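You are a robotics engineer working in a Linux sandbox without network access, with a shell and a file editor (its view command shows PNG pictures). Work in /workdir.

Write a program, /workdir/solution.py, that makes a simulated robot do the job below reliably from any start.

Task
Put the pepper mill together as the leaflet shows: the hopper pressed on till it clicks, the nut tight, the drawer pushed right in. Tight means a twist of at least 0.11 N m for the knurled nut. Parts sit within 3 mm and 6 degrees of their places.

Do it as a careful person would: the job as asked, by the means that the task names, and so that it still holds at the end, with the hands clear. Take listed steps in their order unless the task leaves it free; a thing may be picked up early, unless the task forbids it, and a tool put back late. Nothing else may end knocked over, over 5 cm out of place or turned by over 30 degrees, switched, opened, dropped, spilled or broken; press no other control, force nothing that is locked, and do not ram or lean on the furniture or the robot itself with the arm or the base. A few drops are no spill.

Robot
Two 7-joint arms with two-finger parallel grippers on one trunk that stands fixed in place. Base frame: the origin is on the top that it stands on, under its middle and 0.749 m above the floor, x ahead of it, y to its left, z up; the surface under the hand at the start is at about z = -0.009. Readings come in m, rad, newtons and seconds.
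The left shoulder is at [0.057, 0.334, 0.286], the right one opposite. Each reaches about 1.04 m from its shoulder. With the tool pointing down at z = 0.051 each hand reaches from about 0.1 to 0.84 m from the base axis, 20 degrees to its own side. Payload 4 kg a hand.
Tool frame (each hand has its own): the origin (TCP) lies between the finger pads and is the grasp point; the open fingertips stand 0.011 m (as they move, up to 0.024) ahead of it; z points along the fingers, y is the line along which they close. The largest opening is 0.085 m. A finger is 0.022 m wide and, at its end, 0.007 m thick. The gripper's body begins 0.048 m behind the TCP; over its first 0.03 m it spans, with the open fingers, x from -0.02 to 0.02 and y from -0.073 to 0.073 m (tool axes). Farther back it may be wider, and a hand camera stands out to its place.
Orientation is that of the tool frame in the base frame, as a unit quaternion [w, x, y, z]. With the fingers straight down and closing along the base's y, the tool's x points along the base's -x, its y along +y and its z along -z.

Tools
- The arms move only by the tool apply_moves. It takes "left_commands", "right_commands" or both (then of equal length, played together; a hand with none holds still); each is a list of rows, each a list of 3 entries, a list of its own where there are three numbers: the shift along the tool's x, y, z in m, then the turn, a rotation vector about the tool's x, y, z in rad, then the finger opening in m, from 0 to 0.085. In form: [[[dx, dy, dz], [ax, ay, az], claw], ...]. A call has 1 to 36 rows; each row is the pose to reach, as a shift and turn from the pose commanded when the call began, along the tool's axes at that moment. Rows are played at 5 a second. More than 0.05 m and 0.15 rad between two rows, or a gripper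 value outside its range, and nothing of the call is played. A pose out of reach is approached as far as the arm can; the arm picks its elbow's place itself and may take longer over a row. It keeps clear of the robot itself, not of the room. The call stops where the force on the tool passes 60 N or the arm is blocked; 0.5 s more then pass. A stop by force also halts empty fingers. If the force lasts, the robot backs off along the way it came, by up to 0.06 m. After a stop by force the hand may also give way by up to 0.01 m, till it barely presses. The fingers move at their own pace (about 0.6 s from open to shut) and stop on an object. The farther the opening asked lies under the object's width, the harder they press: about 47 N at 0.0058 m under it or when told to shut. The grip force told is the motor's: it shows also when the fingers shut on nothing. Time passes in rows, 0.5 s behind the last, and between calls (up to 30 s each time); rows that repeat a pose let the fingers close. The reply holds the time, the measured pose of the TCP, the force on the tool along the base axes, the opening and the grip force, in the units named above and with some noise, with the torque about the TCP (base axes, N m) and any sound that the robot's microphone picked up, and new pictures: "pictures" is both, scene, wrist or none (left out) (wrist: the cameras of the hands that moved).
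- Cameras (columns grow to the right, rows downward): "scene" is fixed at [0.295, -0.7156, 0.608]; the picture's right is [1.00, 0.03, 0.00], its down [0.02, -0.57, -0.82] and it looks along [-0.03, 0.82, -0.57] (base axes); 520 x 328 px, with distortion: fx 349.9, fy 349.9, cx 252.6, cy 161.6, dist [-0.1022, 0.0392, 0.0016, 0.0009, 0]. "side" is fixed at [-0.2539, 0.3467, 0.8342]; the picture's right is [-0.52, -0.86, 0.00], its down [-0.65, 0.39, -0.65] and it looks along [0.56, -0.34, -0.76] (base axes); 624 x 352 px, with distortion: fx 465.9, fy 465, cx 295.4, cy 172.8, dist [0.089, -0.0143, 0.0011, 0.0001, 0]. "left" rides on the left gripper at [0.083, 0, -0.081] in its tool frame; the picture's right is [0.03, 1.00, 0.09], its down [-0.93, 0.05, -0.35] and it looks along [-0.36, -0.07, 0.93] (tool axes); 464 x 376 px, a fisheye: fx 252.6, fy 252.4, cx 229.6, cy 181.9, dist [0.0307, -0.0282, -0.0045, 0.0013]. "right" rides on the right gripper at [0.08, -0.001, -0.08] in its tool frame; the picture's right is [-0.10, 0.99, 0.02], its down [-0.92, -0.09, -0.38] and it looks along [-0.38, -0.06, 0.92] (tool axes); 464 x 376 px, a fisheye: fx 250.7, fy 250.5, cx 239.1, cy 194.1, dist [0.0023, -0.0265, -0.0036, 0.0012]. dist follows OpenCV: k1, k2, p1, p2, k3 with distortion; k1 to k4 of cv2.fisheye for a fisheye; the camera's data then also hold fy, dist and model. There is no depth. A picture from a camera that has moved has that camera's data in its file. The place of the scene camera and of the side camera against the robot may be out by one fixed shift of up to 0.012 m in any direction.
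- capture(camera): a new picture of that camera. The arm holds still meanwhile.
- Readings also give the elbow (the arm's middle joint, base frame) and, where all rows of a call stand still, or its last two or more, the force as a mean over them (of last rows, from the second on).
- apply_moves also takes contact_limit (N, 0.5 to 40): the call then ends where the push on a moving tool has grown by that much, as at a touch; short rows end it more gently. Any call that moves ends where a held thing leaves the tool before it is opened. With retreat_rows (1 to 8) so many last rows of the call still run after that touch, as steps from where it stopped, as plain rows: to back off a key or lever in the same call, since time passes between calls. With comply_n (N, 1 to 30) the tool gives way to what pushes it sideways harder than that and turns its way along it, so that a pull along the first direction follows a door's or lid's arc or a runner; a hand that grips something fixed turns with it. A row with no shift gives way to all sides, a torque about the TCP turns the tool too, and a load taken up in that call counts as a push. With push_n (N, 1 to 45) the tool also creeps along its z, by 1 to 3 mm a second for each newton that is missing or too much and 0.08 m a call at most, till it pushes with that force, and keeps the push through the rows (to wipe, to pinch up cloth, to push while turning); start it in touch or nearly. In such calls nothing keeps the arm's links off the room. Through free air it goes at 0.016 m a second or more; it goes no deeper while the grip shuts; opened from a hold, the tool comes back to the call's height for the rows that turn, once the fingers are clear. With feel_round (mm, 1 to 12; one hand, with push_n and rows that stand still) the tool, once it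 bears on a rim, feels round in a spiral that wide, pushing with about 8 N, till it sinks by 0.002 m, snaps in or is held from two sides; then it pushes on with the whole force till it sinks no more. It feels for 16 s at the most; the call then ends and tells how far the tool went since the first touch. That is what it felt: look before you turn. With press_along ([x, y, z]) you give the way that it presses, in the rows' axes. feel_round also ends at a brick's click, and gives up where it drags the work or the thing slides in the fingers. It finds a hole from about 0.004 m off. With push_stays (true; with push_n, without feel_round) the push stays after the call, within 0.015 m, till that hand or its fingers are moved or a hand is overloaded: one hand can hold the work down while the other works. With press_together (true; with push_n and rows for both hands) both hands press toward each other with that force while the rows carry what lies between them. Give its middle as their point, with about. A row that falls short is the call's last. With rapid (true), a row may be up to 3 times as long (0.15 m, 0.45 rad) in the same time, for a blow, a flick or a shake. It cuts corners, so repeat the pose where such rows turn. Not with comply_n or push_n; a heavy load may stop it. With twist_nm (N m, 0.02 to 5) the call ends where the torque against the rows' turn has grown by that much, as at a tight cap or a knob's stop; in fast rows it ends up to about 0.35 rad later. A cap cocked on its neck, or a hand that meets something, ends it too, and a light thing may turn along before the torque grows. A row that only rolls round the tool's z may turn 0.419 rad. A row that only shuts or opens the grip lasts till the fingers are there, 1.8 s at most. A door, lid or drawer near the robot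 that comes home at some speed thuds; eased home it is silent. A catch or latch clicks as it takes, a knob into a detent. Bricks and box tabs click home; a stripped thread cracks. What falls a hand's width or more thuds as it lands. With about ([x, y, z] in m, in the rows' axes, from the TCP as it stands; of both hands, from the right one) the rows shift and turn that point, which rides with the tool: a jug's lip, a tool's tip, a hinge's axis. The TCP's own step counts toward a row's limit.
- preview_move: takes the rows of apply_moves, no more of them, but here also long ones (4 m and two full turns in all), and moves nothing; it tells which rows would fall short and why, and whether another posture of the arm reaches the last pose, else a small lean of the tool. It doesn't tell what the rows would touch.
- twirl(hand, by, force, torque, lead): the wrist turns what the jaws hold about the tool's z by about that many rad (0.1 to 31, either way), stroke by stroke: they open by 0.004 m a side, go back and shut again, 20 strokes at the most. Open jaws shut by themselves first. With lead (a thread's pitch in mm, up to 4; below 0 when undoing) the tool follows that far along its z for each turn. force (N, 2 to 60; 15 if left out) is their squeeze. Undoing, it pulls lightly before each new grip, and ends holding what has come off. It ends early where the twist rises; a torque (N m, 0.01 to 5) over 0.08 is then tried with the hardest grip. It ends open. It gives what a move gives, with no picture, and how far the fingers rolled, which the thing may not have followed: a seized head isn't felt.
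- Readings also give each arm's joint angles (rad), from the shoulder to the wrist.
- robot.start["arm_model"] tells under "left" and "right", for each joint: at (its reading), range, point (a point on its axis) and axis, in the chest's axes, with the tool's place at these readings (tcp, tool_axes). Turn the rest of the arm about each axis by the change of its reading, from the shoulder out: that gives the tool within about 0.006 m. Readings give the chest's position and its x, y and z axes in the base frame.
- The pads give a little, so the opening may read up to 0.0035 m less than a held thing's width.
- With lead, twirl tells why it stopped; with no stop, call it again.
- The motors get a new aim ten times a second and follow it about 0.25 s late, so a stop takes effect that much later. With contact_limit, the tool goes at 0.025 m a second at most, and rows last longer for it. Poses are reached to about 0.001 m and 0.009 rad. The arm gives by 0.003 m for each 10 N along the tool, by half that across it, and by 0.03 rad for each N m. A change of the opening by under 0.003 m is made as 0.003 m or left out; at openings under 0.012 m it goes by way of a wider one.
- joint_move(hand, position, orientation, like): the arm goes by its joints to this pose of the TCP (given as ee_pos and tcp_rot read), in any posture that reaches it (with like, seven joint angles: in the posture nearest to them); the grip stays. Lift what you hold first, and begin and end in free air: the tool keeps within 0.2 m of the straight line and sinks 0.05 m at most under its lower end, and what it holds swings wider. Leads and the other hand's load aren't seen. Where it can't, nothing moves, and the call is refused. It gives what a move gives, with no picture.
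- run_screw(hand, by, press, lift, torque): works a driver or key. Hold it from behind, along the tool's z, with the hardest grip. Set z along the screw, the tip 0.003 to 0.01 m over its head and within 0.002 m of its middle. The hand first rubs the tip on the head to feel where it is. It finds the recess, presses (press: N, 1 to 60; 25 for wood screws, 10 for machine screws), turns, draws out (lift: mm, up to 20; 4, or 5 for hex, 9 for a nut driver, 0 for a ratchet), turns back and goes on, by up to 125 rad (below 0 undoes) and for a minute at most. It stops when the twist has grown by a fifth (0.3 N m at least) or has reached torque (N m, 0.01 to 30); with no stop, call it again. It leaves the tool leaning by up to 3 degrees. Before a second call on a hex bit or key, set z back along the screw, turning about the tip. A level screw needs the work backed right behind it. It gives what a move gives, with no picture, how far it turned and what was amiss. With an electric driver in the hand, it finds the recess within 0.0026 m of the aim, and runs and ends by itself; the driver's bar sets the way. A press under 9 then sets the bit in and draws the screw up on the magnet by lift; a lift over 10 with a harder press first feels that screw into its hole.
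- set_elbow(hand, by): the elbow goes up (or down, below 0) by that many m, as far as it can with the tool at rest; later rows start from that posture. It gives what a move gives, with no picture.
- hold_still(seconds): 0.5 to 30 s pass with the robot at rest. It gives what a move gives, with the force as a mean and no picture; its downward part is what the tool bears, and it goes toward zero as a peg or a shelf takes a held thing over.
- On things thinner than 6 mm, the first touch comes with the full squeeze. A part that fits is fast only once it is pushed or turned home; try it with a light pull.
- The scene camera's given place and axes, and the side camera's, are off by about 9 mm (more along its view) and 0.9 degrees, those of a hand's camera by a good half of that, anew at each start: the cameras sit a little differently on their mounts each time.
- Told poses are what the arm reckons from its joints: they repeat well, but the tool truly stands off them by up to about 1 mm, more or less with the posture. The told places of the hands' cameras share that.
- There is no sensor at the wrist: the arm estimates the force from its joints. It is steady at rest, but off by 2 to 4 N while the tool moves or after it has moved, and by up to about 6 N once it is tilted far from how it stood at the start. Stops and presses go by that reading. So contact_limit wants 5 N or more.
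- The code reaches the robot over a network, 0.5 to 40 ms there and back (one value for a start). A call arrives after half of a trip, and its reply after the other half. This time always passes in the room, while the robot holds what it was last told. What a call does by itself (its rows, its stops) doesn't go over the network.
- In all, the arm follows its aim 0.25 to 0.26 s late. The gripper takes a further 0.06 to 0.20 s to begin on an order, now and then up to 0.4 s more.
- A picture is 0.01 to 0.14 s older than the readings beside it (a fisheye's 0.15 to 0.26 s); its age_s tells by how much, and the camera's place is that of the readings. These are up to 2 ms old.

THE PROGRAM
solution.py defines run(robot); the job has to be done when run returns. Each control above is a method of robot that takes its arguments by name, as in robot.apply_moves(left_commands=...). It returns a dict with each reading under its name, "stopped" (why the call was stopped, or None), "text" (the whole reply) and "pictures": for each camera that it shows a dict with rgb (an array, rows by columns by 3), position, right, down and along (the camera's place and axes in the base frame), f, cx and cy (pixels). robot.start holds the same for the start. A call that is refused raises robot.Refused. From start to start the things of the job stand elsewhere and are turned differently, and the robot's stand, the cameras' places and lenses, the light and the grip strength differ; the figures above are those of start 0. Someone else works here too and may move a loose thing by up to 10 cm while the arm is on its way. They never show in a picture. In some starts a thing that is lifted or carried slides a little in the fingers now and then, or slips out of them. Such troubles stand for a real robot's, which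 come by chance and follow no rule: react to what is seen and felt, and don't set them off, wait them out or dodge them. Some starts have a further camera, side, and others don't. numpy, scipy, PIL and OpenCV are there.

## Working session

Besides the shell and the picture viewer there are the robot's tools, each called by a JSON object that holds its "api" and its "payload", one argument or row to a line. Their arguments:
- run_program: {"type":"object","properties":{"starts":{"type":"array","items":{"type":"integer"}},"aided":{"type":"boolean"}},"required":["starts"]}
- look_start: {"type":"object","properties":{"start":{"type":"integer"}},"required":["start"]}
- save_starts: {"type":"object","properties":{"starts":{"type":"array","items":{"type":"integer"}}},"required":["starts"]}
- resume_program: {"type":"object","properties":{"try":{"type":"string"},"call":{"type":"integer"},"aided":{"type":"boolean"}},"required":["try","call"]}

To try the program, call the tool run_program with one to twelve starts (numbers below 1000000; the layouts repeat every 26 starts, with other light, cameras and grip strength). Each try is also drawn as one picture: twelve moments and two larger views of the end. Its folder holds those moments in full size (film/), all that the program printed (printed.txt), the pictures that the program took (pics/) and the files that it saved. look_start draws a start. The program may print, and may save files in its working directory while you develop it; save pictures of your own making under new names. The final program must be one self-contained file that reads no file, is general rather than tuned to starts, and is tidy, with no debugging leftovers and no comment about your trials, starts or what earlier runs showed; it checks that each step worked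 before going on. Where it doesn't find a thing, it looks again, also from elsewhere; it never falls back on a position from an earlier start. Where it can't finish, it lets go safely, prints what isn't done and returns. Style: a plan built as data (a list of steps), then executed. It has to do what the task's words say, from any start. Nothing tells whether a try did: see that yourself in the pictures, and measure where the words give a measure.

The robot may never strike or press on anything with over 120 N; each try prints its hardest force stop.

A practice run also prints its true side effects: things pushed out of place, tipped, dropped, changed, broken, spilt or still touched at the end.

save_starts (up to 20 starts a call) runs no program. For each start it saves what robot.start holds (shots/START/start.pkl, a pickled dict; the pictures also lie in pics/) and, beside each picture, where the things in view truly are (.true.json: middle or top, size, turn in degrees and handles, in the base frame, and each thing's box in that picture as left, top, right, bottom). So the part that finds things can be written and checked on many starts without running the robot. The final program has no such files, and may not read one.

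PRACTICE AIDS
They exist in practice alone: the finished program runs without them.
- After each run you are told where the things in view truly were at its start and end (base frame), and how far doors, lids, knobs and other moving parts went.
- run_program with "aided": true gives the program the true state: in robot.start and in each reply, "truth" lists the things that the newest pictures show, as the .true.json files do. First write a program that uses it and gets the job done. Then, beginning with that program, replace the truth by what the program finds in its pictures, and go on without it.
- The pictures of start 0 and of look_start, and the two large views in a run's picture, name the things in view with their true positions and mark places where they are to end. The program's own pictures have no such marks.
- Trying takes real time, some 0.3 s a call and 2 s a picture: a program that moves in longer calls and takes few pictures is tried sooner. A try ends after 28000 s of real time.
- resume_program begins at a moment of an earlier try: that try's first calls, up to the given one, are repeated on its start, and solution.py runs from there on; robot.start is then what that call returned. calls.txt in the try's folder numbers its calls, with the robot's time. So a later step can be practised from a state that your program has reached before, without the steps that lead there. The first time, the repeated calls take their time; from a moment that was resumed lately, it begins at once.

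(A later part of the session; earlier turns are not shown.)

```bash
cd /workdir && cat dev/src/50_scene.py
```

```text
# ---------------------------------------------------------------------------- the scene

GAUGE_SPREAD = np.r_[MOUNT_SPREAD, MOUNT_SPREAD, 0.01, 0.04]
SURE = 0.19  # the least merit of a part that is found anew
FAINT = (NUT, CRANK, SPINDLE)  # the edges of bright steel hardly show from close by


class Scene:
    """What is known of the table: its height, the parts' size and poses, and what is in the way."""

    def __init__(self, fixed):
        self.gauge = np.r_[np.zeros(13), 1.0]  # the two cameras' mounts, the table's height, the size
        self.known = np.diag(GAUGE_SPREAD ** -2.0)
        self.fixed, self.boards, self.clutter, self.overview = list(fixed), [], None, []
        self.places = {}  # the poses of the things on the table
        self.mounted = {}  # the poses of the parts in the mill, in the case's frame
        self.lost = {}  # the last known poses of the parts that have to be looked for
        self.hints = {}  # for each part, the best match that was too poor to trust

    @property
    def table(self):
        return self.gauge[12]

    @property
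    def size(self):
        return self.gauge[13]

    def solids_of(self, kind):
        frames = {kind: self.places[kind]}
        if kind is CASE:
            frames.update({part: self.places[CASE] @ seat for part, seat in self.mounted.items()})
        return [solid.moved(frame, self.size) for part, frame in frames.items() for solid in part.shape.solids]

    def solids(self, *but):
        kinds = [kind for kind in self.places if kind.part not in [each.part for each in but]]
        return self.fixed + self.boards + [solid for kind in kinds for solid in self.solids_of(kind)]

    def within(self, form):
        return pose(place_of(form.within) * self.size, form.within[:3, :3])

    def pose_of(self, form):
        """The pose of the part that lies on the table in this form."""
        return self.places[form] @ self.within(form)

    def points_of(self, kind, frame=None):
        return carry(self.places[kind] if frame is None else frame, kind.shape.points * self.size)

    def in_mill(self, x=0.0, z=0.0, turn=0.0):
        """A pose given in the case's frame, in mm at the usual size."""
        return spun(self.places[CASE] @ pose(np.array([x, 0, z]) * MM * self.size), turn)

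    def study(self, views):
        """Works out the cameras' mounts and all that stands on the table from views over it."""
        self.known, self.places, self.overview = np.diag(GAUGE_SPREAD ** -2.0), {}, views
        self.known[:12, :12], points = calibrate(views, self.gauge[:12])
        self.boards, chart = find_boards(points), None
        for kind in ON_THE_TABLE:
            chart = chart or self.chart(kind, views, (0.45, 0, 0), 0.72)
            if self.search([kind], chart) and kind in (LID, CASE):
                self.places[kind] = self.fit(kind.shape, self.places[kind], views, 0.01, learn=True)[0]
                chart = None
        self.clutter = Clutter(views, self.table, self.solids())

    def set_table(self, height):
        """Takes in the table's height as it was felt, which also fixes the cameras' depth."""
        weight = np.eye(14)[12] / 0.0004 ** 2
        self.known += np.diag(weight)
        self.gauge += np.linalg.solve(self.known, weight * (height - self.table))
        for frame in self.places.values():
            frame[2, 3] = self.table

    def fit(self, shape, frame, views, reach=0.006, free=(0, 1, 5), axes=np.eye(3),
            learn=False, blockers=()):
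        """Moves a shape's pose till its outline lies on edges of the pictures.

        Returns the pose and the share of the outline that does. `free` picks from the three shifts
        and three turns along `axes`; with `learn`, the gauge is adjusted too.
        """
        change, before, support = np.zeros(6), self.gauge.copy(), 0.0
        spread = np.where(np.isin(range(6), free), [0.01] * 3 + [0.2] * 3, 1e-6)
        prior = linalg.block_diag(np.diag(spread ** -2.0), *[self.known] * learn)

        def moved():
            return pose(place_of(frame) + axes @ change[:3] + UP * (self.table - before[12]),
                        rotation(axes @ change[3:]) @ frame[:3, :3])

        def misses():
            now = moved()
            return np.concatenate([((view.project(carry(now, points * self.size)) - edge) * across).sum(1)
                                   for view, points, edge, across in found])

        for share in (1, 1, 0.7, 0.5, 0.35, 0.25, 0.15, 0, 0):
            found, clarity, widths = [], [], []
            for view in views:
                now = moved()
                points, directions, sharp = shape.outline(carry(np.linalg.inv(now), [view.place])[0] / self.size)
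                spots = carry(now, points * self.size)
                pixels = view.project(spots)
                keep = (sample(view.usable, pixels) > 0.99) & in_sight(spots, view.place, blockers, 0.3)
                if keep.sum() < 8:
                    continue
                along = unit(view.project(spots + 1e-4 * directions @ now[:3, :3].T) - pixels)
                across = np.where(sharp[:, None], along[:, ::-1] * (1, -1), along)[keep]
                width = max(1.0, share * reach * view.focal[0] / length(view.place - spots.mean(0)))
                offset, clear = view.edges_near(pixels[keep], across, width)
                found.append((view, points[keep], pixels[keep] + offset[:, None] * across, across))
                clarity.append(clear)
                widths.append(np.full(len(clear), width))
            if not found:
                self.gauge[:] = before
                return frame, 0.0
            miss, jacobian = slopes(misses, [change] + [self.gauge] * learn)
            weights = np.concatenate(clarity) / (1 + (miss / np.concatenate(widths)) ** 2) ** 2
            weighted, support = jacobian.T * weights, weights.mean()
            known = prior + weighted @ jacobian
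            so_far = np.r_[change, self.gauge - before][:len(prior)]
            step = np.linalg.solve(known, prior @ so_far + weighted @ miss)
            change -= step[:6]
            self.gauge[:len(step) - 6] -= step[6:]
        if learn:
            self.known = np.linalg.inv(np.linalg.inv(known)[6:, 6:])
        return moved(), support

    def vacant(self, kind, points):
        """Which points lie clear of all known things but this one."""
        return clearance(self.solids(kind), points[..., None, :], 0.007) > 0

    def likeness(self, kind, frame, views, strict=True):
        """How well the tones at a pose are those of this kind of part, from 0 to 1.

        Unless `strict`, the tones that should not show there are not asked for.
        """
        score = 1.0
        for points, tone, shows in self.looks_of(kind).patches:
            points = carry(frame, points * self.size)
            tones, seen = tones_at(views, points)
            share = tones[:, tone] * seen / (seen.sum() + 1e-9)
            score *= share.sum() if shows else 1 - strict * share[self.vacant(kind, points)].sum()
        return score

    def candidates(self, kind, chart, count):
        """The upright poses at which a chart's tones are most like those of this kind of part."""
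        vacant = self.vacant(kind, chart.cells + 0.004 * UP)
        best, best_yaw = np.zeros(vacant.shape), np.zeros(vacant.shape)
        for yaw in np.arange(0, 2 * np.pi / kind.sides, 0.16) if kind.sides else [0.0]:
            score = 1.0
            for points, tone, shows in self.looks_of(kind).patches:
                share = chart.mean_over(points @ about(2, yaw).T * self.size, tone, vacant)
                score = score * (share if shows else 1 - share)
            best_yaw[score > best] = yaw
            best = np.maximum(best, score)
        peaks = (best == ndimage.maximum_filter(best, 11)) & (best > 0.05)
        peaks &= (vacant | (kind.part is CASE and CASE in self.lost)) & (chart.layer(0)[1] > 0.1)
        if kind.part in self.lost:
            best *= 1 + ramp(length((chart.cells - place_of(self.lost[kind.part]))[..., :2]), 0.2, 0.05)
        if CASE in self.places:
            peaks &= length(chart.cells - place_of(self.places[CASE])) < 0.85
        return pose(chart.cells[peaks], about(2, best_yaw[peaks]))[np.argsort(-best[peaks])[:count]]

    def unblocked(self, kind, views):
        """The views without what the arms' foot plates and the mill hide of a part."""
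        covers = [solid.corners for solid in self.fixed if solid.half[2] < 0.02]
        if kind.part is not CASE and CASE in self.places:
            covers.append(self.points_of(CASE))
            covers += [self.points_of(part, self.places[CASE] @ seat) for part, seat in self.mounted.items()]
        return [functools.reduce(View.without, covers, view) for view in views]

    def chart(self, kind, views, middle, half):
        return Chart(self.unblocked(kind, views), (middle[0], middle[1], self.table), half)

    def looks_of(self, kind):
        return MILL if kind is CASE and HOPPER in self.mounted else kind

    def measure(self, kind, guess, views, strict=False, **options):
        """A part's pose near a guess, and the merit of that match."""
        blockers = self.solids_of(CASE)[3 * (kind.part is CASE):] if CASE in self.places else ()
        frame, support = self.fit(self.looks_of(kind).shape, guess, views, blockers=blockers, **options)
        return frame, support * self.likeness(kind, frame, self.unblocked(kind, views), strict)

    def pinpoint(self, kind, guess, views, learn=False):
        """Like measure, but from several guesses, since an outline may settle on the wrong edges."""
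        found = [self.measure(kind, guess, views, reach=reach) for reach in (0.006, 0.002)]
        for nearby in max(found, key=SECOND)[0] @ pose(0.006 * level(around(4))):
            found.append(self.measure(kind, nearby, views, reach=0.002))
        return self.measure(kind, max(found, key=SECOND)[0], views, reach=0.002, learn=learn)

    def views_on(self, point, views):
        """Those of the views that show a point, the steepest first."""
        weights = {view: tones_at([view], point)[1] for view in views
                   if in_sight(point[None], view.place, self.fixed + self.boards, 0.4)[0]}
        return sorted(filter(weights.get, weights), key=weights.get, reverse=True)

    def matches(self, forms, chart, count=5):
        """The likeliest poses on a chart of a part in any of these forms: (merit, form, pose), best first."""
        found, mill = [], self.solids_of(CASE) if CASE in self.places else []
        for form in forms:
            if form is STAND and BLOCK in self.places or form in CASE.forms[1:] and self.mounted:
                continue
            middle = form.patches[0][0].mean(0)
            for guess in self.candidates(form, chart, count):
                views = self.views_on(place_of(guess) + 0.01 * UP, chart.views)[:4]
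                if views:
                    turns = spun(guess @ pose(middle), around(form.guesses)) @ pose(-middle)
                    fits = [self.measure(form, each, views, strict=True) for each in turns]
                    frame, merit = max(fits, key=SECOND)
                    merit *= (1 if form in ON_THE_TABLE else 0.92) * len(views[:2]) / len(chart.views[:2])
                    if form.part is CASE or clearance(mill, self.points_of(form, frame), 0) > -0.006:
                        found.append((merit, form, frame))
        note("search", forms[0].name, [sorted((round(m, 2) for m, f, _ in found if f is g), reverse=True)[:3 if len(forms) == 1 else 2] for g in forms])  # DEBUG
        return sorted(found, key=FIRST, reverse=True)

    def search(self, forms, chart, least=SURE, count=5):
        """Notes the best match on a chart, if it is good enough; tells whether it is."""
        merit, form, frame = (self.matches(forms, chart, count) or [(0, None, None)])[0]
        if merit < least:
            if form:
                self.hints[form.part] = frame
            return False
        if form.guesses == 1 and form in self.places:  # of the turns that look alike, keep the one it had
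            turn = yaw_of(self.places[form]) - yaw_of(frame)
            frame = spun(frame, turn - wrap(form.sides * turn) / max(form.sides, 1))
        self.forget(form.part)
        self.places[form] = frame
        return True

    def form_of(self, kind):
        return next((form for form in kind.forms if form in self.places), None)

    def settle_nut(self, views):
        """Tells from close views how the nut lies: on its side, it shows its knurl on top."""
        foot = place_of(self.places.pop(self.form_of(NUT)))
        turn = stripes(views, foot + 0.0185 * UP)
        guesses = ([(NUT, 0), (NUT_UPSIDE_DOWN, 0)] if turn is None
                   else [(NUT_ON_ITS_SIDE, turn), (NUT_ON_ITS_SIDE, turn + np.pi)])
        found = [(*self.measure(form, spun(pose(foot), yaw), views), form) for form, yaw in guesses]
        note("  settle", [(KEY[k], round(np.degrees(yaw_of(f))), round(s, 2)) for f, s, k in found])  # DEBUG
        frame, _, form = max(found, key=SECOND)
        self.places[form] = frame
        return form

    def set_back_boards(self, form):
        """Takes in that a leaflet begins no nearer than a part that lies against it."""
        points = self.points_of(form)
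        for index, board in enumerate(self.boards):
            depth = board.half[2] + 0.001 - carry(np.linalg.inv(board.frame), points)[:, 2].min()
            if clearance([board], points, 0) < 0 and depth < 0.018:
                self.boards[index] = Solid(board.frame @ pose(-depth * UP), board.half)

    def forget(self, kind):
        self.lost.pop(kind, None)
        for form in [kind, *kind.forms]:
            self.places.pop(form, None)

    def track(self, kind, views):
        """Brings a part's pose up to date, also if it has been moved; returns the merit, 0 if it is not seen."""
        frame, merit = self.pinpoint(kind, self.places[kind], views)
        note("track", kind.name, len(views), round(merit, 2), (frame - self.places[kind])[:2, 3] * 1000)  # DEBUG
        least = 0.04 if kind.part in FAINT else 0.12
        if merit < least + 0.05 and self.search([kind], self.chart(kind, views, place_of(frame), 0.17)):
            return SURE
        if merit < least:
            return 0
        self.places[kind] = frame
        return merit

    def lintel_shade(self, frame, views):
        """How much darker a case's face is under the drawer's lintel than over it; None if unseen."""
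        spots = [(39, y, z) for z in (45.5, 47.5, 36, 38.5) for y in range(-21, 22, 3)]
        spots = carry(frame, np.array(spots) * MM * self.size)
        return shade(*np.split(spots, 2), [
            view for view in views if unit(view.place - spots.mean(0)) @ frame[:3, 0] > 0.33
            and in_sight(spots, view.place, self.solids(CASE), 0.3).all()])

    def spindle_in_block(self, views):
        """Whether the spindle's dark cone shows on the block."""
        top, cone = (carry(self.places[BLOCK], disc(0, 21, radius) * self.size) for radius in (23, 8))
        return (shade(top, cone, views) or 0) > 0.22


class Chart:
    """The tones of some views, laid out over a square of the table at any height."""
    STEP = 0.002

    def __init__(self, views, middle, half):
        ticks = np.arange(-half, half, self.STEP)
        self.cells = np.stack(np.meshgrid(ticks, ticks, [0], indexing="ij"), -1)[:, :, 0] + middle
        self.strips = np.array_split(self.cells, len(ticks) ** 2 // 30000 + 1)
        self.views, self.layers = views, {}

    def layer(self, height):
        height = round(height, 3)
        if height not in self.layers:
            strips = [tones_at(self.views, strip + height * UP) for strip in self.strips]
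            self.layers[height] = [np.concatenate(each, dtype=np.float16) for each in zip(*strips)]
        return self.layers[height]

    def mean_over(self, points, tone, mask):
        """For each cell, the mean of a tone over these level points round it."""
        steps = np.round(points[:, :2] / self.STEP).astype(int)
        reach = np.abs(steps).max()
        kernel = np.zeros((2 * reach + 1,) * 2, np.float32)
        np.add.at(kernel, tuple((steps + reach).T), 1 / len(points))
        return cv2.filter2D(np.float32(self.layer(points[0, 2])[0][..., tone] * mask), -1, kernel)


def shade(light, dark, views):
    """How much darker some points show than others; None if no view shows them all."""
    shades = []
    for view in views:
        pixels = view.project(light), view.project(dark)
        if sample(view.usable, np.vstack(pixels)).min() > 0.99:
            first, second = (sample(view.rgb.mean(-1), each).mean() + 2 for each in pixels)
            shades.append(np.log(first / second))
    return np.median(shades) if shades else None


def stripes(views, middle):
    """The bearing of the knurl's lines on a level patch about a point; None if it shows none."""
    grid, turns = np.mgrid[-9:9.1:0.5, -9:9.1:0.5, 0:1].T[0], around(36)[:18]
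    window, ripple = np.exp(-0.5 * (length(grid) / 4) ** 2), np.zeros(len(turns))
    phases = np.multiply.outer(grid @ level(turns + np.pi / 2).T, 2 * np.pi / np.array([2.6, 3, 3.5, 4.1]))
    for view in views:
        light = np.log(sample(np.float32(view.rgb.mean(-1)), view.project(middle + grid * MM)) + 6)
        fine = (light - blur(light, 2)).clip(-0.1, 0.1) * window / window.sum()
        ripple += np.abs(np.tensordot(fine, np.exp(1j * phases))).max(1) / len(views)
    note("  stripes", round(ripple.max() - np.median(ripple), 4))  # DEBUG
    return turns[ripple.argmax()] if ripple.max() - np.median(ripple) > 0.007 else None


def find_boards(points):
    """Solids for the leaflets, which show as steeply sloping planes among the matched points."""
    boards, chance = [], np.random.default_rng(0)
    points = points[points[:, 2] > 0.015]
    while len(points) > 30 and len(boards) < 3:
        seeds = points[chance.integers(len(points), size=(3, 4000))]
        normals = unit(np.cross(seeds[1] - seeds[0], seeds[2] - seeds[0]))
        steep = np.abs(np.abs(normals[:, 2]) - 0.5) < 0.2
        normals, seeds = normals[steep], seeds[0, steep]
        near = np.abs(normals @ points.T - (normals * seeds).sum(1)[:, None]) < 0.005
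        near &= spatial.distance.cdist(seeds, points) < 0.42
        if not len(near):
            break
        on = points[near[(near @ (1 + 3 * (points[:, 2] > 0.12))).argmax()]]
        normal = np.linalg.svd(on - on.mean(0), full_matrices=False)[2][2]
        normal = normal * np.sign(normal[2])
        sideways = unit(np.cross(UP, normal))
        on = on[np.argsort(on @ sideways)]
        on = max(np.split(on, np.nonzero(np.diff(on @ sideways) > 0.1)[0] + 1), key=len)
        if (on[:, 2] > 0.1).sum() < 15:
            break
        left, right = np.percentile(on @ sideways, (0.5, 99.5))
        upward = np.cross(normal, sideways)
        middle = on.mean(0) + upward * (0.145 - on[:, 2].mean()) / upward[2]
        middle += sideways * ((left + right) / 2 - middle @ sideways) - 0.05 * normal
        half = (right - left) / 2 + np.clip(0.42 - (right - left), 0.03, 0.12)
        boards.append(Solid(pose(middle, np.column_stack([sideways, upward, normal])),
                            (half, 0.16 / upward[2], 0.054)))
        points = points[boards[-1].distance(points) > 0.02]
    return boards


class Clutter:
    """The rough room taken by things that are not known solids, and by whatever may stand well
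    outside the stretch of table that the known things span, walls included."""
    STEP, CORNER = 0.01, np.array([-0.5, -1.0, 0.0])
    frame, half = pose(), (2, 2, 2)

    def __init__(self, views, table, solids):
        def reach(region, rise):
            return np.hypot(ndimage.distance_transform_edt(region)[..., None], rise.clip(0), dtype=np.float32)

        feet = np.array([place_of(solid.frame)[:2] for solid in solids if solid.frame[2, 3] < 0.2])
        self.sides = spatial.ConvexHull(feet, qhull_options="QJ").equations
        cells = np.moveaxis(np.indices((180, 200, 1)), 0, -1)[:, :, 0] * self.STEP + self.CORNER
        low, high = feet.min(0) - 0.14, np.maximum(feet.max(0), (0.7, 0)) + 0.14
        walled = ((cells[..., :2] < low) | (cells[..., :2] > high)).any(-1)
        heights = np.maximum(0.4 * (self.outside(cells) > 0.2), walled)
        standing = (heights == 0) & (tones_at(views, cells)[1] > 0.01)
        for height in (0.0, 0.05):
            standing &= clearance(solids, (cells + height * UP)[:, :, None], 0.018 + 0.4 * height) > 0
        for height in np.arange(0.005, 0.14, 0.02):
            standing &= tones_at(views, cells + (table + height) * UP)[0][..., BARE] < 0.3
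            heights[standing] = height + 0.015
        tops, rungs, gap, depth = np.round(heights / self.STEP), np.arange(60), np.inf, np.inf
        for top in np.unique(tops):
            gap = np.minimum(gap, reach(tops < top, rungs + 1 - top)) if top else gap
            depth = np.minimum(depth, reach(tops > top, top - rungs))
        self.gaps = (gap - 0.5 - 0.2 * depth) * self.STEP

    def outside(self, points):
        return (points[..., :2] @ self.sides[:, :2].T + self.sides[:, 2]).max(-1)

    def spots(self, table, step, beyond):
        """Places on a grid over the known stretch of table, reaching this far beyond it."""
        spots = np.mgrid[-0.2:1.1:step, -0.9:0.9:step, table:table + 0.5].reshape(3, -1).T
        return spots[self.outside(spots) < beyond]

    def distance(self, points):
        indices = np.moveaxis((points - self.CORNER) / self.STEP, -1, 0)
        return ndimage.map_coordinates(self.gaps, indices, order=1, mode="nearest")
```

```bash
cd /workdir && cat dev/src/60_hands.py
```

```text
# ---------------------------------------------------------------------------- looking and handling

SAFE_HEIGHT = 0.37
STATIONS = [(0.37, 0.33, 0.0), (0.37, 0.33, -2.0), (0.62, 0.28, 0.0), (0.56, 0.2, 2.4),
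            (0.5, 0.05, -1.5), (0.3, 0.08, 0.0), (0.18, 0.05, -1.5)]  # x, y, heading; mirrored on the right
LEANS = (0.0, 0.15, -0.15, 0.3, -0.3, 0.45, -0.45, 0.6, -0.6, 0.8, -0.8)
STEEP_LEANS = (0.8, -0.8, 0.65, -0.65, 0.95, -0.95)
CLOSE, HIGH = (0.06, 0.1, 0.15), (0.37, 0.42, 0.49)  # how far back a hand stands to look
OUT = 100.0  # the strain of a pose that cannot be taken
NO_VIEW = 8.0  # the cost of a viewpoint that is not worth taking


@dataclass
class Hold:
    """Which arm takes a part and how, and to which pose it can bring it that way."""
    form: Kind
    arm: Arm
    grip: Grip
    tool: np.ndarray  # in the part's frame
    goal: np.ndarray
    source: np.ndarray = None  # the part's pose when it was taken
    bias: np.ndarray = None  # how far off that pose the hand's camera saw it, in the tool's axes
    tries: int = 0  # how many setbacks may pass before the part is put down again

    @property
    def kind(self):
        return self.form.part

    @property
    def frame(self):
        return self.arm.tool @ np.linalg.inv(self.tool)


class Handler:
    """Finds, picks up and puts down the parts, by poses that are in reach and have room."""

    def __init__(self, robot):
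        self.rig = Rig(robot)
        self.scene = Scene(self.rig.fixed_solids())
        self.worker = None  # the arm that works over the mill
        self.held = None
        self.misses = []  # where parts were expected and not met with
        self.unsteady = [NUT]  # the forms that are pinched crosswise first, to centre them
        self.fumbles = 0  # the tries in a row that have not picked a part up
        self.barred = {arm: [] for arm in self.rig.arms}  # poses that an arm failed to take

    def strain(self, arm, tools, opening, but=(), extra=()):
        """How awkward tool poses are: 0 with room and reach to spare, OUT or more if impossible."""
        scene = self.scene
        postures, margin = arm.solve(tools)
        strain = np.where(margin > 0.02, 1 - ramp(margin, 0, 0.3), OUT)
        strain += 1.5 - 1.5 * ramp(postures[..., 5], 0.1, 0.4) + ramp(np.abs(postures[..., 4]), 1.1, 1.5)
        strain += 3 * ramp(np.abs(postures[..., 0]), 1.9, 2.6) + 3 * ramp(-postures[..., 1], 0.0, 0.35)
        for pose_failed in self.barred[arm]:
            change = np.linalg.inv(pose_failed) @ tools
            strain += 4 * (length(place_of(change)) < 0.06) * (np.trace(change, axis1=-2, axis2=-1) > 3.95)
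        inside = margin > 0.02
        if inside.any():
            centres, radii = arm.balls(tools[inside], opening)
            room = clearance(scene.solids(*but) + list(extra), centres, radii)
            room = np.minimum(room, (centres[..., 2] - radii - scene.table)[:, radii > 0.01].min(1))
            own = clearance(scene.fixed + list(extra), centres, radii)
            cost = OUT * (room < 0.001) + 3 * (1 - ramp(room, 0, 0.012)) + 3 * (1 - ramp(own, 0, 0.035))
            if scene.clutter:
                gaps = scene.clutter.distance(centres) - radii
                cost += 200 * (0.012 - gaps.min(1)).clip(0)
                cost += 9 * (ramp(-gaps, 0.002, 0.01) * (centres[..., 2] < 0.14)).max(1)
            strain[inside] += cost
        return strain

    def in_the_way(self, arm):
        scene = self.scene
        table = Solid(pose((scene.table - 0.1) * UP), (2, 2, 0.1))
        return [table] + scene.solids() + self.rig.other(arm).solids() + [scene.clutter] * bool(scene.clutter)

    def park(self, arm):
        arm.park(self.in_the_way(arm))

    def go(self, arm, tool, alone=True):
        if alone:
            self.park(self.rig.other(arm))
        try:
            arm.travel(tool, self.in_the_way(arm))
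        except Setback:
            self.barred[arm].append(tool)
            raise

    def look(self, arm):
        picture = self.rig.call("capture", camera=arm.name)["pictures"][arm.name]
        fingers = hand_balls(arm.width)
        fingers = fingers[fingers[:, 2] > -0.09]
        columns = [(*each.shoulder[:2], z, 0.048) for each in self.rig.arms for z in np.arange(0.04, 0.3, 0.04)]
        hidden = np.vstack([np.c_[carry(arm.tool, fingers[:, :3]), fingers[:, 3] + 0.001], columns])
        first = 6 * self.rig.arms.index(arm)
        view = View(picture, self.scene.gauge[first:first + 6], hidden)
        keep(self, arm, picture, hidden)  # DEBUG
        return view

    def viewpoint(self, arm, target, heading, backs=CLOSE):
        """The best pose from which the hand points at a target with its camera on a given side."""
        back, lean, toward = (grid.ravel() for grid in np.meshgrid(backs, (0, 0.25, 0.5, 0.75), around(8)))
        tools = pose(target, hand_axes(heading, lean, toward)) @ pose(-back[:, None] * UP)
        cost = self.strain(arm, tools, WIDE_OPEN) + 3 * lean + 10 * (back - backs[0])
        cost += OUT * (tools[:, 2, 3] < target[2] + backs[0] - 0.02)
        sight = np.linspace(target + 0.01 * UP, carry(tools, [CAMERA])[:, 0], 20, axis=1)
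        cost += OUT * (clearance(self.scene.fixed + self.scene.boards, sight, 0.004) < 0)
        cost += 2 * (clearance(self.scene.solids(), sight[:, 2:], 0.004) < 0)
        return min(cost.min(), NO_VIEW), tools[cost.argmin()]

    def opposite_viewpoints(self, arm, target, backs=CLOSE):
        options = [self.viewpoint(arm, target, heading, backs) for heading in around(12)]
        return min(zip(options[:6], options[6:]), key=lambda pair: sum(map(FIRST, pair)))

    def tour(self, viewpoints_for, arms=None):
        """Views from the viewpoints of the arm that takes them best, in the order that spares its wrist."""
        options = {arm: viewpoints_for(arm) for arm in arms or self.rig.arms}
        arm = min(options, key=lambda arm: sum(map(FIRST, options[arm])) + 4 * bool(len(arm.load)))
        tools = [tool for cost, tool in options[arm] if cost < NO_VIEW]
        tools.sort(key=lambda tool: arm.solve(tool)[0][6], reverse=bool(arm.posture[6] > 0))
        views = []
        for tool in tools:
            self.open_wide(arm)
            try:
                self.go(arm, tool)
                views.append(self.look(arm))
            except Setback:
                if self.held or self.rig.reply["stopped"]:
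                    raise
        return views

    def open_wide(self, arm):
        if arm.claw < WIDE_OPEN and not len(arm.load):
            self.rise(arm, WIDE_OPEN)
            arm.fingers(WIDE_OPEN)

    def rise(self, arm, opening):
        """Lifts the hand till it has room for this opening."""
        lifts = np.arange(0, 0.2, 0.02)
        roomy = arm.room(shifted(arm.tool, lifts[:, None] * UP), self.scene.solids(), opening) > 0.012
        if roomy.argmax():
            arm.nudge(lifts[roomy.argmax()] * UP, 0.02)

    def top_of(self, form, frame=None):
        points = self.scene.points_of(form, frame)
        return np.r_[middle_of(points)[:2], points[:, 2].max()]

    def examine(self, form, frame):
        """Looks from all round at what may be a part, and notes how it lies; tells whether it is there."""
        scene, kind, target = self.scene, form.part, self.top_of(form, frame)
        views = self.tour(lambda arm: [self.viewpoint(arm, target, heading) for heading in around(4)])
        least = 0.065 if kind in FAINT else SURE
        if not views or not scene.search(kind.forms, scene.chart(kind, views, target, 0.07), least, 2):
            return False
        if kind is NUT:
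            scene.settle_nut(views)
        scene.set_back_boards(scene.form_of(kind))
        return True

    def find(self, kind):
        """Searches the table from above: where the part was last seen, among the others, and then farther out."""
        scene, views, doubtful = self.scene, [], []
        middle = np.mean([pose((0.3, 0, 0)), *scene.places.values()], 0)
        last = scene.lost.get(kind, scene.hints.get(kind, middle))
        spots = scene.clutter.spots(scene.table, 0.04, 0.16)
        spots = spots[scene.vacant(kind, spots + 0.004 * UP)]
        remoteness = np.minimum(length(spots - place_of(last)), 0.1 + length(spots - place_of(middle)))
        spots = spots[np.argsort(remoteness)]
        while len(spots) and len(views) < 28:
            target, spots = spots[0], spots[length(spots - spots[0]) > 0.07]
            fresh = self.tour(lambda arm: self.opposite_viewpoints(arm, target, HIGH))
            if not fresh:
                continue
            chart = scene.chart(kind, fresh, target, 0.33)
            if kind is CASE and scene.search([CASE], chart):
                return
            for merit, form, frame in scene.matches(kind.forms, chart):
                doubts = sum(length(place_of(frame - each)) < 0.015 for each in self.misses)
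                if kind in scene.lost:
                    away = length(place_of(frame @ scene.within(form) - last)[:2])
                    taken = scene.clutter.distance(place_of(frame)[None])[0] < 0
                    doubts += (taken and away > 0.03) - 0.6 * (away < 0.07)
                doubtful.append((merit / (1 + doubts), form, frame))
            if self.sift(doubtful, SURE):
                return
            views += chart.views
            spots = spots[tones_at(views, spots)[1] < 0.5]
        if not self.sift(doubtful, 0.05):
            raise Setback(f"the {kind.name} was not found")

    def sift(self, matches, least):
        """Examines the best few matches and strikes them off; tells whether one was the part."""
        for _ in range(4):
            merit, form, frame = max(matches, key=FIRST, default=(0, None, None))
            if merit < least:
                break
            if self.examine(form, frame):
                return True
            matches[:] = [each for each in matches if length(place_of(each[2] - frame)) > 0.03]
        return False

    def missed(self, form, reason):
        """Notes that a part is not where it was thought to be, and returns the setback."""
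        self.scene.lost[form.part] = self.scene.pose_of(form)
        self.misses.append(self.scene.places[form])
        return Setback(f"the {form.name} {reason}")

    def locate(self, kind):
        """The form in which a part lies on the table; it is looked for if that is not known."""
        scene = self.scene
        if kind is SPINDLE and kind in scene.lost and BLOCK in scene.places:
            views = self.tour(lambda arm: self.opposite_viewpoints(arm, self.top_of(STAND, scene.places[BLOCK])))
            if views and scene.track(BLOCK, views) and scene.spindle_in_block(views):
                self.unsteady.append(STAND)
                scene.forget(SPINDLE)
                scene.places[STAND] = scene.places.pop(BLOCK)
        if kind in scene.lost or not scene.form_of(kind):
            self.find(kind)
        return scene.form_of(kind)

    def inspect(self, form, arms=None):
        """Measures a part from close by, and sees whether the things round it have been moved."""
        scene, before = self.scene, self.scene.places[form]
        views = self.tour(lambda arm: self.opposite_viewpoints(arm, self.top_of(form)), arms)
        if not views or not scene.track(form, views):
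            raise self.missed(form, "is not where it was seen")
        if length(place_of(scene.places[form] - before)) > 0.025:
            raise Setback(f"the {form.name} has been moved")
        if form is NUT and scene.settle_nut(views) is not NUT:
            self.examine(NUT, before)
            raise Setback("the nut does not seem to stand upright")
        for other, frame in list(scene.places.items()):
            if (other is not form and tones_at(views, scene.points_of(other))[1].min() > 0.15
                    and scene.likeness(other, frame, views, strict=False) < 0.15):
                scene.search([other], scene.chart(other, views, place_of(frame), 0.17))
        return views

    def ways(self, form, arms=None, grips=None, leans=LEANS):
        """The ways to hold a part: the arm, the grip, the tool's poses in the part's frame, and a cost."""
        for lean, arm, grip in itertools.product(leans, arms or self.rig.arms, grips or form.grips):
            cost = 4 * abs(abs(lean) - leans[0]) + (abs(lean) != leans[0])
            cost += 0.5 * (arm is not self.worker) + 1.5 * form.grips.index(grip)
            yield arm, grip, np.linalg.inv(self.scene.within(form)) @ grip.holds(self.scene.size, lean), cost

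    def choose_hold(self, form, goals, costs, least=14.0, **limits):
        """The easiest way to take a part to one of the goals, each a run of its poses; or None."""
        scene, best = self.scene, None
        raised = shifted(scene.pose_of(form), np.outer((0, 0.05), UP))[:, None]
        for arm, grip, holds, cost in self.ways(form, **limits):
            width = grip.width * MM * scene.size
            taking = cost + self.strain(arm, raised @ holds, width + grip.spare * MM, [form]).max(0)
            for index in np.argsort(taking)[:3 if len(holds) > 8 else 8]:
                if taking[index] < least:
                    total = self.strain(arm, goals @ holds[index], width + 0.008, [form]).max(1) + costs
                    if taking[index] + total.min() < least:
                        least = taking[index] + total.min()
                        best = Hold(form, arm, grip, holds[index], goals[total.argmin(), -1])
        note("hold", form.name, best and (best.arm.name, round(np.pi - tilt_of(raised[0, 0] @ best.tool), 2), best.grip.width, round(float(tilt_of(best.goal)), 1)), round(least, 2))  # DEBUG
        return best

    def above(self, hold):
        """The pose from which the hand goes down to a part."""
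        tool = self.scene.pose_of(hold.form) @ hold.tool
        return shifted(tool, max(0.045, self.top_of(hold.form)[2] + 0.04 - tool[2, 3]) * UP)

    def take(self, hold, views):
        """Picks a part up, after a last look from just above it."""
        scene, form, arm = self.scene, hold.form, hold.arm
        crosswise = [replace(hold, tool=spun(pose(), turn) @ hold.tool) for turn in (1.57, -1.57, 1.0, -1.0)]
        strain = self.strain(arm, scene.pose_of(form) @ [each.tool for each in crosswise], 0.038, [form])
        twice = form in self.unsteady and strain.min() < 6
        first = crosswise[(strain + (0, 0, 1, 1)).argmin()] if twice else hold
        if arm.room(self.above(first), self.in_the_way(arm)) < 0.02:
            arm.fingers((hold.grip.width * scene.size + hold.grip.spare) * MM)
        self.go(arm, self.above(first))
        view, before = self.look(arm), scene.places[form]
        if (tones_at(scene.unblocked(form, [view]), scene.points_of(form))[1] > 0.02).mean() > 0.6:
            merit = scene.track(form, [view])
            if not merit:
                raise self.missed(form, "is not under the hand")
            if length(place_of(scene.places[form] - before)) > (0.005 if merit > SURE else 0.011):
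< truncated lines 283-285 >
...efore, views + [view], learn)[0]
        check(self, form)  # DEBUG
        if first is not hold:
            self.pinch(first)
            arm.fingers(arm.width + hold.grip.spare * MM)
            arm.line(self.above(first), 0.015)
        self.pick_up(hold)

    def pinch(self, hold):
        """Shuts the fingers on a part, which centres it between them."""
        scene, form, arm = self.scene, hold.form, hold.arm
        width, aim = hold.grip.width * MM * scene.size, scene.pose_of(form) @ hold.tool
        if not arm.is_at(self.above(hold), 0.01, 0.2):
            self.go(arm, self.above(hold))
        arm.fingers(width + hold.grip.spare * MM)
        try:
            tool = self.reach_down(hold, aim)
        except Setback:
            self.barred[arm].append(aim)
            raise
        arm.fingers(width - hold.grip.slack * MM - 0.005)
        note("grip", form.name, round(arm.width * 1000, 1), round(width * 1000, 1), step_between(tool, arm.tool)[0] * 1000)  # DEBUG
        if abs(arm.width - width + 0.0008) > hold.grip.slack * MM:
            raise self.missed(form, "is not between the fingers as it should be")
        closing = arm.tool[:3, 1]
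        shift = place_of(tool - aim) + closing * (place_of(arm.tool - tool) @ closing)
        scene.places[form] = shifted(scene.places[form], shift)

    def reach_down(self, hold, tool):
        """Lowers the open hand round a part; for a flat part, it feels for the table."""
        arm, width = hold.arm, hold.grip.width * MM * self.scene.size
        if hold.grip.z > 2 or self.scene.places[hold.form][2, 3] > self.scene.table + 0.05:
            arm.home_in(tool)
        else:
            arm.home_in(shifted(tool, 0.002 * UP))
            if arm.creep(shifted(tool, -0.01 * UP), 0.001, 6):
                rise = hold.grip.z * MM - (fingertips(width) - fingertips(arm.width)) * tool[2, 2]
                note("table felt", (arm.tool[2, 3] + rise - tool[2, 3]) * 1000)  # DEBUG
                if arm.tool[2, 3] + rise > tool[2, 3] + 0.0035:
                    raise Setback(f"the fingers came down on the {hold.kind.name}")
                tool = shifted(tool, (arm.tool[2, 3] + rise - tool[2, 3]) * UP)
            arm.nudge(0.009 * UP, 0.01)
            for gap in (0.003, 0.001, 0.0):
                arm.line(shifted(tool, gap * UP))
        if not arm.is_at(tool, 0.0025, 0.04):
            raise Setback(f"the {arm.name} hand did not get down to the {hold.kind.name}")
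        return tool

    def pick_up(self, hold):
        scene, arm = self.scene, hold.arm
        self.pinch(hold)
        hold.source, self.fumbles = scene.pose_of(hold.form), 0
        seen = scene.fit(hold.kind.shape, hold.source, [self.look(arm)], 0.003, free=(0, 1))[0]
        hold.bias = (place_of(seen - hold.source) @ arm.tool[:3, :3]).clip(-0.0015, 0.0015)
        note("bias", hold.bias * 1000)  # DEBUG
        hold.tool, self.held = np.linalg.inv(hold.source) @ arm.tool, hold
        points = scene.points_of(hold.kind, np.linalg.inv(hold.tool))
        points = points[::len(points) // 60 + 1]
        arm.load = np.c_[points, np.full(len(points), 0.001)]
        if hold.form is STAND:
            scene.places[BLOCK] = scene.places[STAND]
        scene.forget(hold.kind)
        if hold.kind is not CASE and clearance(scene.solids_of(CASE), carry(arm.tool, points), 0) < 0.003:
            arm.creep(shifted(arm.tool, 0.025 * level(bearing(place_of(hold.source - scene.places[CASE])))))
        if arm.nudge(0.03 * UP, 0.01):
            raise Setback(f"the {hold.kind.name} did not come up")

    def sight_load(self, view):
        """Sees whether the held part has slid down or sagged in the fingers, and allows for it."""
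        scene, hold = self.scene, self.held
        tool = hold.arm.tool @ pose(hold.bias)
        pads = pose(carry(tool, [0.008 * UP])[0], about(2, bearing(tool[:3, 1]) - np.pi / 2))
        within = np.linalg.inv(pads) @ tool @ np.linalg.inv(hold.tool)
        shape = hold.kind.shape.moved(pose(place_of(within) / scene.size, within[:3, :3]))
        free, sags = ((1, 2, 4), (0, 0.1, -0.1)) if hold.kind.sides else ((1, 2), (0,))
        drops = np.arange(0, max(0.009, np.ptp(hold.kind.shape.points[:, 2]) / 3), 0.004)
        found = [scene.fit(shape, pads @ pose(-drop * UP, about(1, sag)), [view], 0.003, free, pads[:3, :3])
                 for drop in drops for sag in sags]
        frame, support = max(found, key=SECOND)
        frame = frame if support > 1.15 * found[0][1] else found[0][0]
        (_, _, rise), (_, sag, _) = step_between(pads, frame)
        note("load", hold.kind.name, round(rise * 1000, 1), round(np.degrees(sag), 1), round(support, 2), round(found[0][1], 2))  # DEBUG
        if support > 0.22:
            change = pose(rise * (rise < -0.003) * UP, about(1, sag * (abs(sag) > 0.05)))
            hold.tool = np.linalg.inv(pads @ change @ within) @ tool

    def let_go(self, spare=0.012):
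        arm, self.held = self.held.arm, None
        arm.load = arm.load[:0]
        arm.fingers(arm.width + spare)

    def put_down(self, frame):
        """Lowers the held part to a pose till it touches, and lets go of it."""
        scene, hold, arm = self.scene, self.held, self.held.arm
        tool = frame @ hold.tool
        self.go(arm, shifted(tool, 0.03 * UP))
        if not arm.creep(shifted(tool, 0.005 * UP), 0.005):
            arm.creep(shifted(tool, -0.008 * UP), 0.001, 6)
        if tilt_of(frame) < 0.05 and tilt_of(hold.source) < 0.05:
            scene.places[hold.kind] = frame
        else:
            scene.lost[hold.kind] = frame
        self.let_go(hold.grip.spare * MM)
        if hold.form is CASE:
            self.draw_out_of_case(arm)
        elif hold.kind is CASE:  # its top overhangs the fingers
            arm.nudge(-0.065 * arm.tool[:3, 2], 0.005)
        arm.nudge(0.06 * UP, 0.015)

    def draw_out_of_case(self, arm):
        """Gets a finger out of the case's round hole. Its pad may wedge there, which a push down undoes."""
        scene, tool = self.scene, arm.tool
        for push in (15, 22, 30):
            arm.creep(shifted(tool, -0.0004 * push * UP), 0.001, push)
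            arm.line(shifted(tool, 0.025 * UP), 0.008)
            views = [self.look(arm)]
            standing, hanging = (scene.pinpoint(CASE, shifted(scene.places[CASE], lift * UP), views)[1]
                                 for lift in (0, 0.025))
            note("drawn out", round(standing, 2), round(hanging, 2))  # DEBUG
            if standing >= hanging:
                return
        raise Setback("the case hangs on the finger")

    def free_spots(self, radius, but=()):
        """Places on the table for a part, and for each how cramped it would stand there."""
        scene = self.scene
        spots = scene.clutter.spots(scene.table, 0.025, 0.0)
        gap = clearance(scene.solids(*but) + [scene.clutter], spots[:, None] + 0.01 * UP, radius)
        return spots[gap > 0.006], 2 - 2 * ramp(gap[gap > 0.006], 0, 0.045)

    def upright_strain(self, arm, spots, height, but=()):
        """For each spot, the mean strain of an upright hand that turns round above it."""
        tools = pose(spots[:, None] + height * UP, hand_axes(around(12)))
        return np.sort(self.strain(arm, tools, 0.05, but).clip(None, 6), 1)[:, :9].mean(1)

    def handy_places(self, kind, axes=np.eye(3)):
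        """Poses on the table of a part that is tilted so, and what it costs the worker to take it there."""
        scene, arm = self.scene, self.worker
        points = scene.points_of(kind, pose(axes=axes))
        foot = np.r_[middle_of(points)[:2], points[:, 2].min()]
        spots, costs = self.free_spots(length((points - foot)[:, :2]).max(), [kind])
        mine, other = (self.upright_strain(each, spots, 0.03, [kind]) for each in (arm, self.rig.other(arm)))
        costs += 2 * mine
        if CASE in scene.places:
            costs += 4 * np.abs(length(spots - place_of(scene.places[CASE])) - 0.2)
        best, turns = np.union1d(np.argsort(costs)[:25], np.argsort(costs + 2 * other)[:20]), around(12)
        goals = pose(spots[best, None], about(2, turns)) @ pose(-foot, axes)
        return goals.reshape(-1, 1, 4, 4), np.repeat(costs[best] - costs.min(), len(turns))

    def shove(self, form, bearings, cost_at):
        """Pushes a thing along the table with shut fingers, on one of the bearings, to where it costs least."""
        scene, frame, options = self.scene, self.scene.places[form], [(OUT / 2, None, None, None)]
        points, solids = scene.points_of(form), scene.solids(form) + [scene.clutter]
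        middle, gap = np.r_[middle_of(points)[:2], scene.table], min(clearance(solids, points, 0), 0)
        roll, lean, toward = (grid.ravel() for grid in np.meshgrid(around(4), (0.1, 0.4, 0.7), around(8)))
        for way, far in itertools.product(level(bearings), (0.03, 0.06, 0.1)):
            lane = np.linspace(0.2, 1, 5)[:, None, None] * far * way
            if clearance(solids, points + lane, 0).min() > gap - 0.003:
                behind = middle + (((points - middle) @ way).min() - 0.016) * way
                tips = behind + np.outer(0.002 + 0.01 * lean, UP)
                tools = pose(tips, hand_axes(bearing(way) + roll, lean, bearing(way) + toward))
                tools = tools @ pose(-fingertips(0) * UP)
                cost = cost_at(shifted(frame, lane[-1])) + 10 * far + 2 * lean + np.abs(np.cos(roll))
                for arm in self.rig.arms:
                    total = cost + self.strain(arm, shifted(tools, lane), 0, [form]).max(0)
                    total += self.strain(arm, shifted(tools, [[0 * UP], [0.06 * UP]]), 0).max(0)
                    options.append((total.min(), arm, tools[total.argmin()], far * way))
        cost, arm, tool, shift = min(options, key=FIRST)
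        note("shove", form.name, cost, arm and arm.name, shift)  # DEBUG
        if not arm:
            raise Setback(f"there is no room to move the {form.name}")
        arm.fingers(0)
        self.go(arm, shifted(tool, 0.04 * UP))
        scene.lost[form.part] = scene.pose_of(form)
        arm.home_in(tool)
        arm.creep(shifted(tool, shift + 0.008 * unit(shift)), 0.004, 15)
        scene.places[form] = shifted(frame, shift)
        arm.nudge(-0.01 * unit(shift), 0.005)
        arm.nudge(0.06 * UP, 0.015)

    def awkwardness(self, form, frames):
        """For poses of a part on the table, the strain of the hand that reaches it best."""
        return np.min([self.upright_strain(arm, place_of(frames), 0.03, [form]) for arm in self.rig.arms], 0) * 3

    def stopovers(self, form, goals, goal_costs, **limits):
        """Places on the table from which a part could be taken on to one of the goals, and their costs."""
        places, costs = self.handy_places(form.part, form.within[:3, :3])
        onward = np.full(len(places), OUT)
        for arm, grip, holds, cost in self.ways(form, **limits):
            opening = (grip.width * self.scene.size + grip.spare) * MM
            for hold in holds[::len(holds) // 8 or 1]:
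                rest = cost + (self.strain(arm, goals @ hold, opening - 0.008, [form]).max(1) + goal_costs).min()
                if rest < 14:
                    onward = np.minimum(onward, rest + self.strain(arm, places[:, 0] @ hold, opening, [form]))
        return places, costs + onward - min(onward.min(), 14)

    def fetch(self, form, goals, **limits):
        """Looks at a part and picks it up so that it can reach a goal; tells whether there is a way.

        `goals` is called anew after the look and gives the runs of poses and their costs.
        """
        hold = self.choose_hold(form, *goals(), **limits)
        if hold:
            views = self.inspect(form, [hold.arm])
            hold = self.choose_hold(form, *goals(), arms=[hold.arm], **limits)
            if hold:
                self.take(hold, views)
        return bool(hold)

    def fetch_or_shift(self, form, goals, leans):
        """Fetches a part by its first grip, and tells whether it has.

        Where there is no way, or that grip keeps failing, the part is moved to a better place instead.
        """
        limits, grips = {"grips": form.grips[:1], "leans": leans}, form.grips
        self.fumbles += 1
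        if self.fumbles > 3 and self.fumbles % 2 == 0 and len(grips) > 1:
            grips = grips[1:]
        elif self.fetch(form, goals, **limits):
            return True
        if form is STAND:
            self.inspect(form)
            raise Setback(f"there is no way to take the {form.name}")
        if self.fetch(form, lambda: self.stopovers(form, *goals(), **limits), grips=grips, least=33):
            self.put_down(self.held.goal)
        else:
            self.inspect(form)
            bearings = np.r_[yaw_of(self.scene.places.get(CASE, pose())) + around(12), around(4)]
            self.shove(form, bearings, functools.partial(self.awkwardness, form))
        return False

    def turn_up(self, form):
        """Turns a part that has fallen over toward upright, as far as one grip can."""
        kind, lying = form.part, form.within[:3, :3]
        righted = about(1, -1.6) @ lying if tilt_of(lying) > 2 else np.eye(3)
        if kind is LID:  # leaning fingers cannot lay it flat, so it is left to tip the rest of the way
            righted = about(1, 1.15)
        if tilt_of(lying) > 3.1 and not kind.sides:  # it may be tipped to whichever side is handiest
            frames = spun(self.scene.places[form], around(16))
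            tools = frames @ form.grips[0].holds(self.scene.size, -0.8)[0]
            strain = [self.strain(arm, spun(tools, turn), 0.07, [form])
                      for arm in self.rig.arms for turn in around(2)]
            self.scene.places[form] = frames[np.min(strain, 0).argmin()]
        if self.fetch_or_shift(form, lambda: self.handy_places(kind, righted), STEEP_LEANS):
            self.put_down(self.held.goal)

    def free_hands(self):
        """After a setback: lifts the hands off the work and, unless it is worth keeping, puts their load down."""
        scene, hold = self.scene, self.held
        if hold and (not len(hold.arm.load) or hold.tries < -1):
            scene.lost[hold.kind] = hold.frame
            self.let_go()
        for arm in sorted(self.rig.arms, key=lambda arm: -arm.tool[2, 3]):
            if not len(arm.load) and arm.width > arm.claw + 0.002:
                arm.fingers(arm.width + 0.012)
            self.rise(arm, arm.width)
        if self.held:
            hold.tries -= 1
            if hold.tries < 0 and hold.form is STAND:
                self.put_down(hold.source)
            elif hold.tries < 0:
                goals, costs = self.handy_places(hold.kind, hold.form.within[:3, :3])
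                costs += self.strain(hold.arm, goals[:, 0] @ hold.tool, hold.arm.width + 0.016)
                self.put_down(goals[costs.argmin(), 0] if costs.min() < OUT else hold.source)
```

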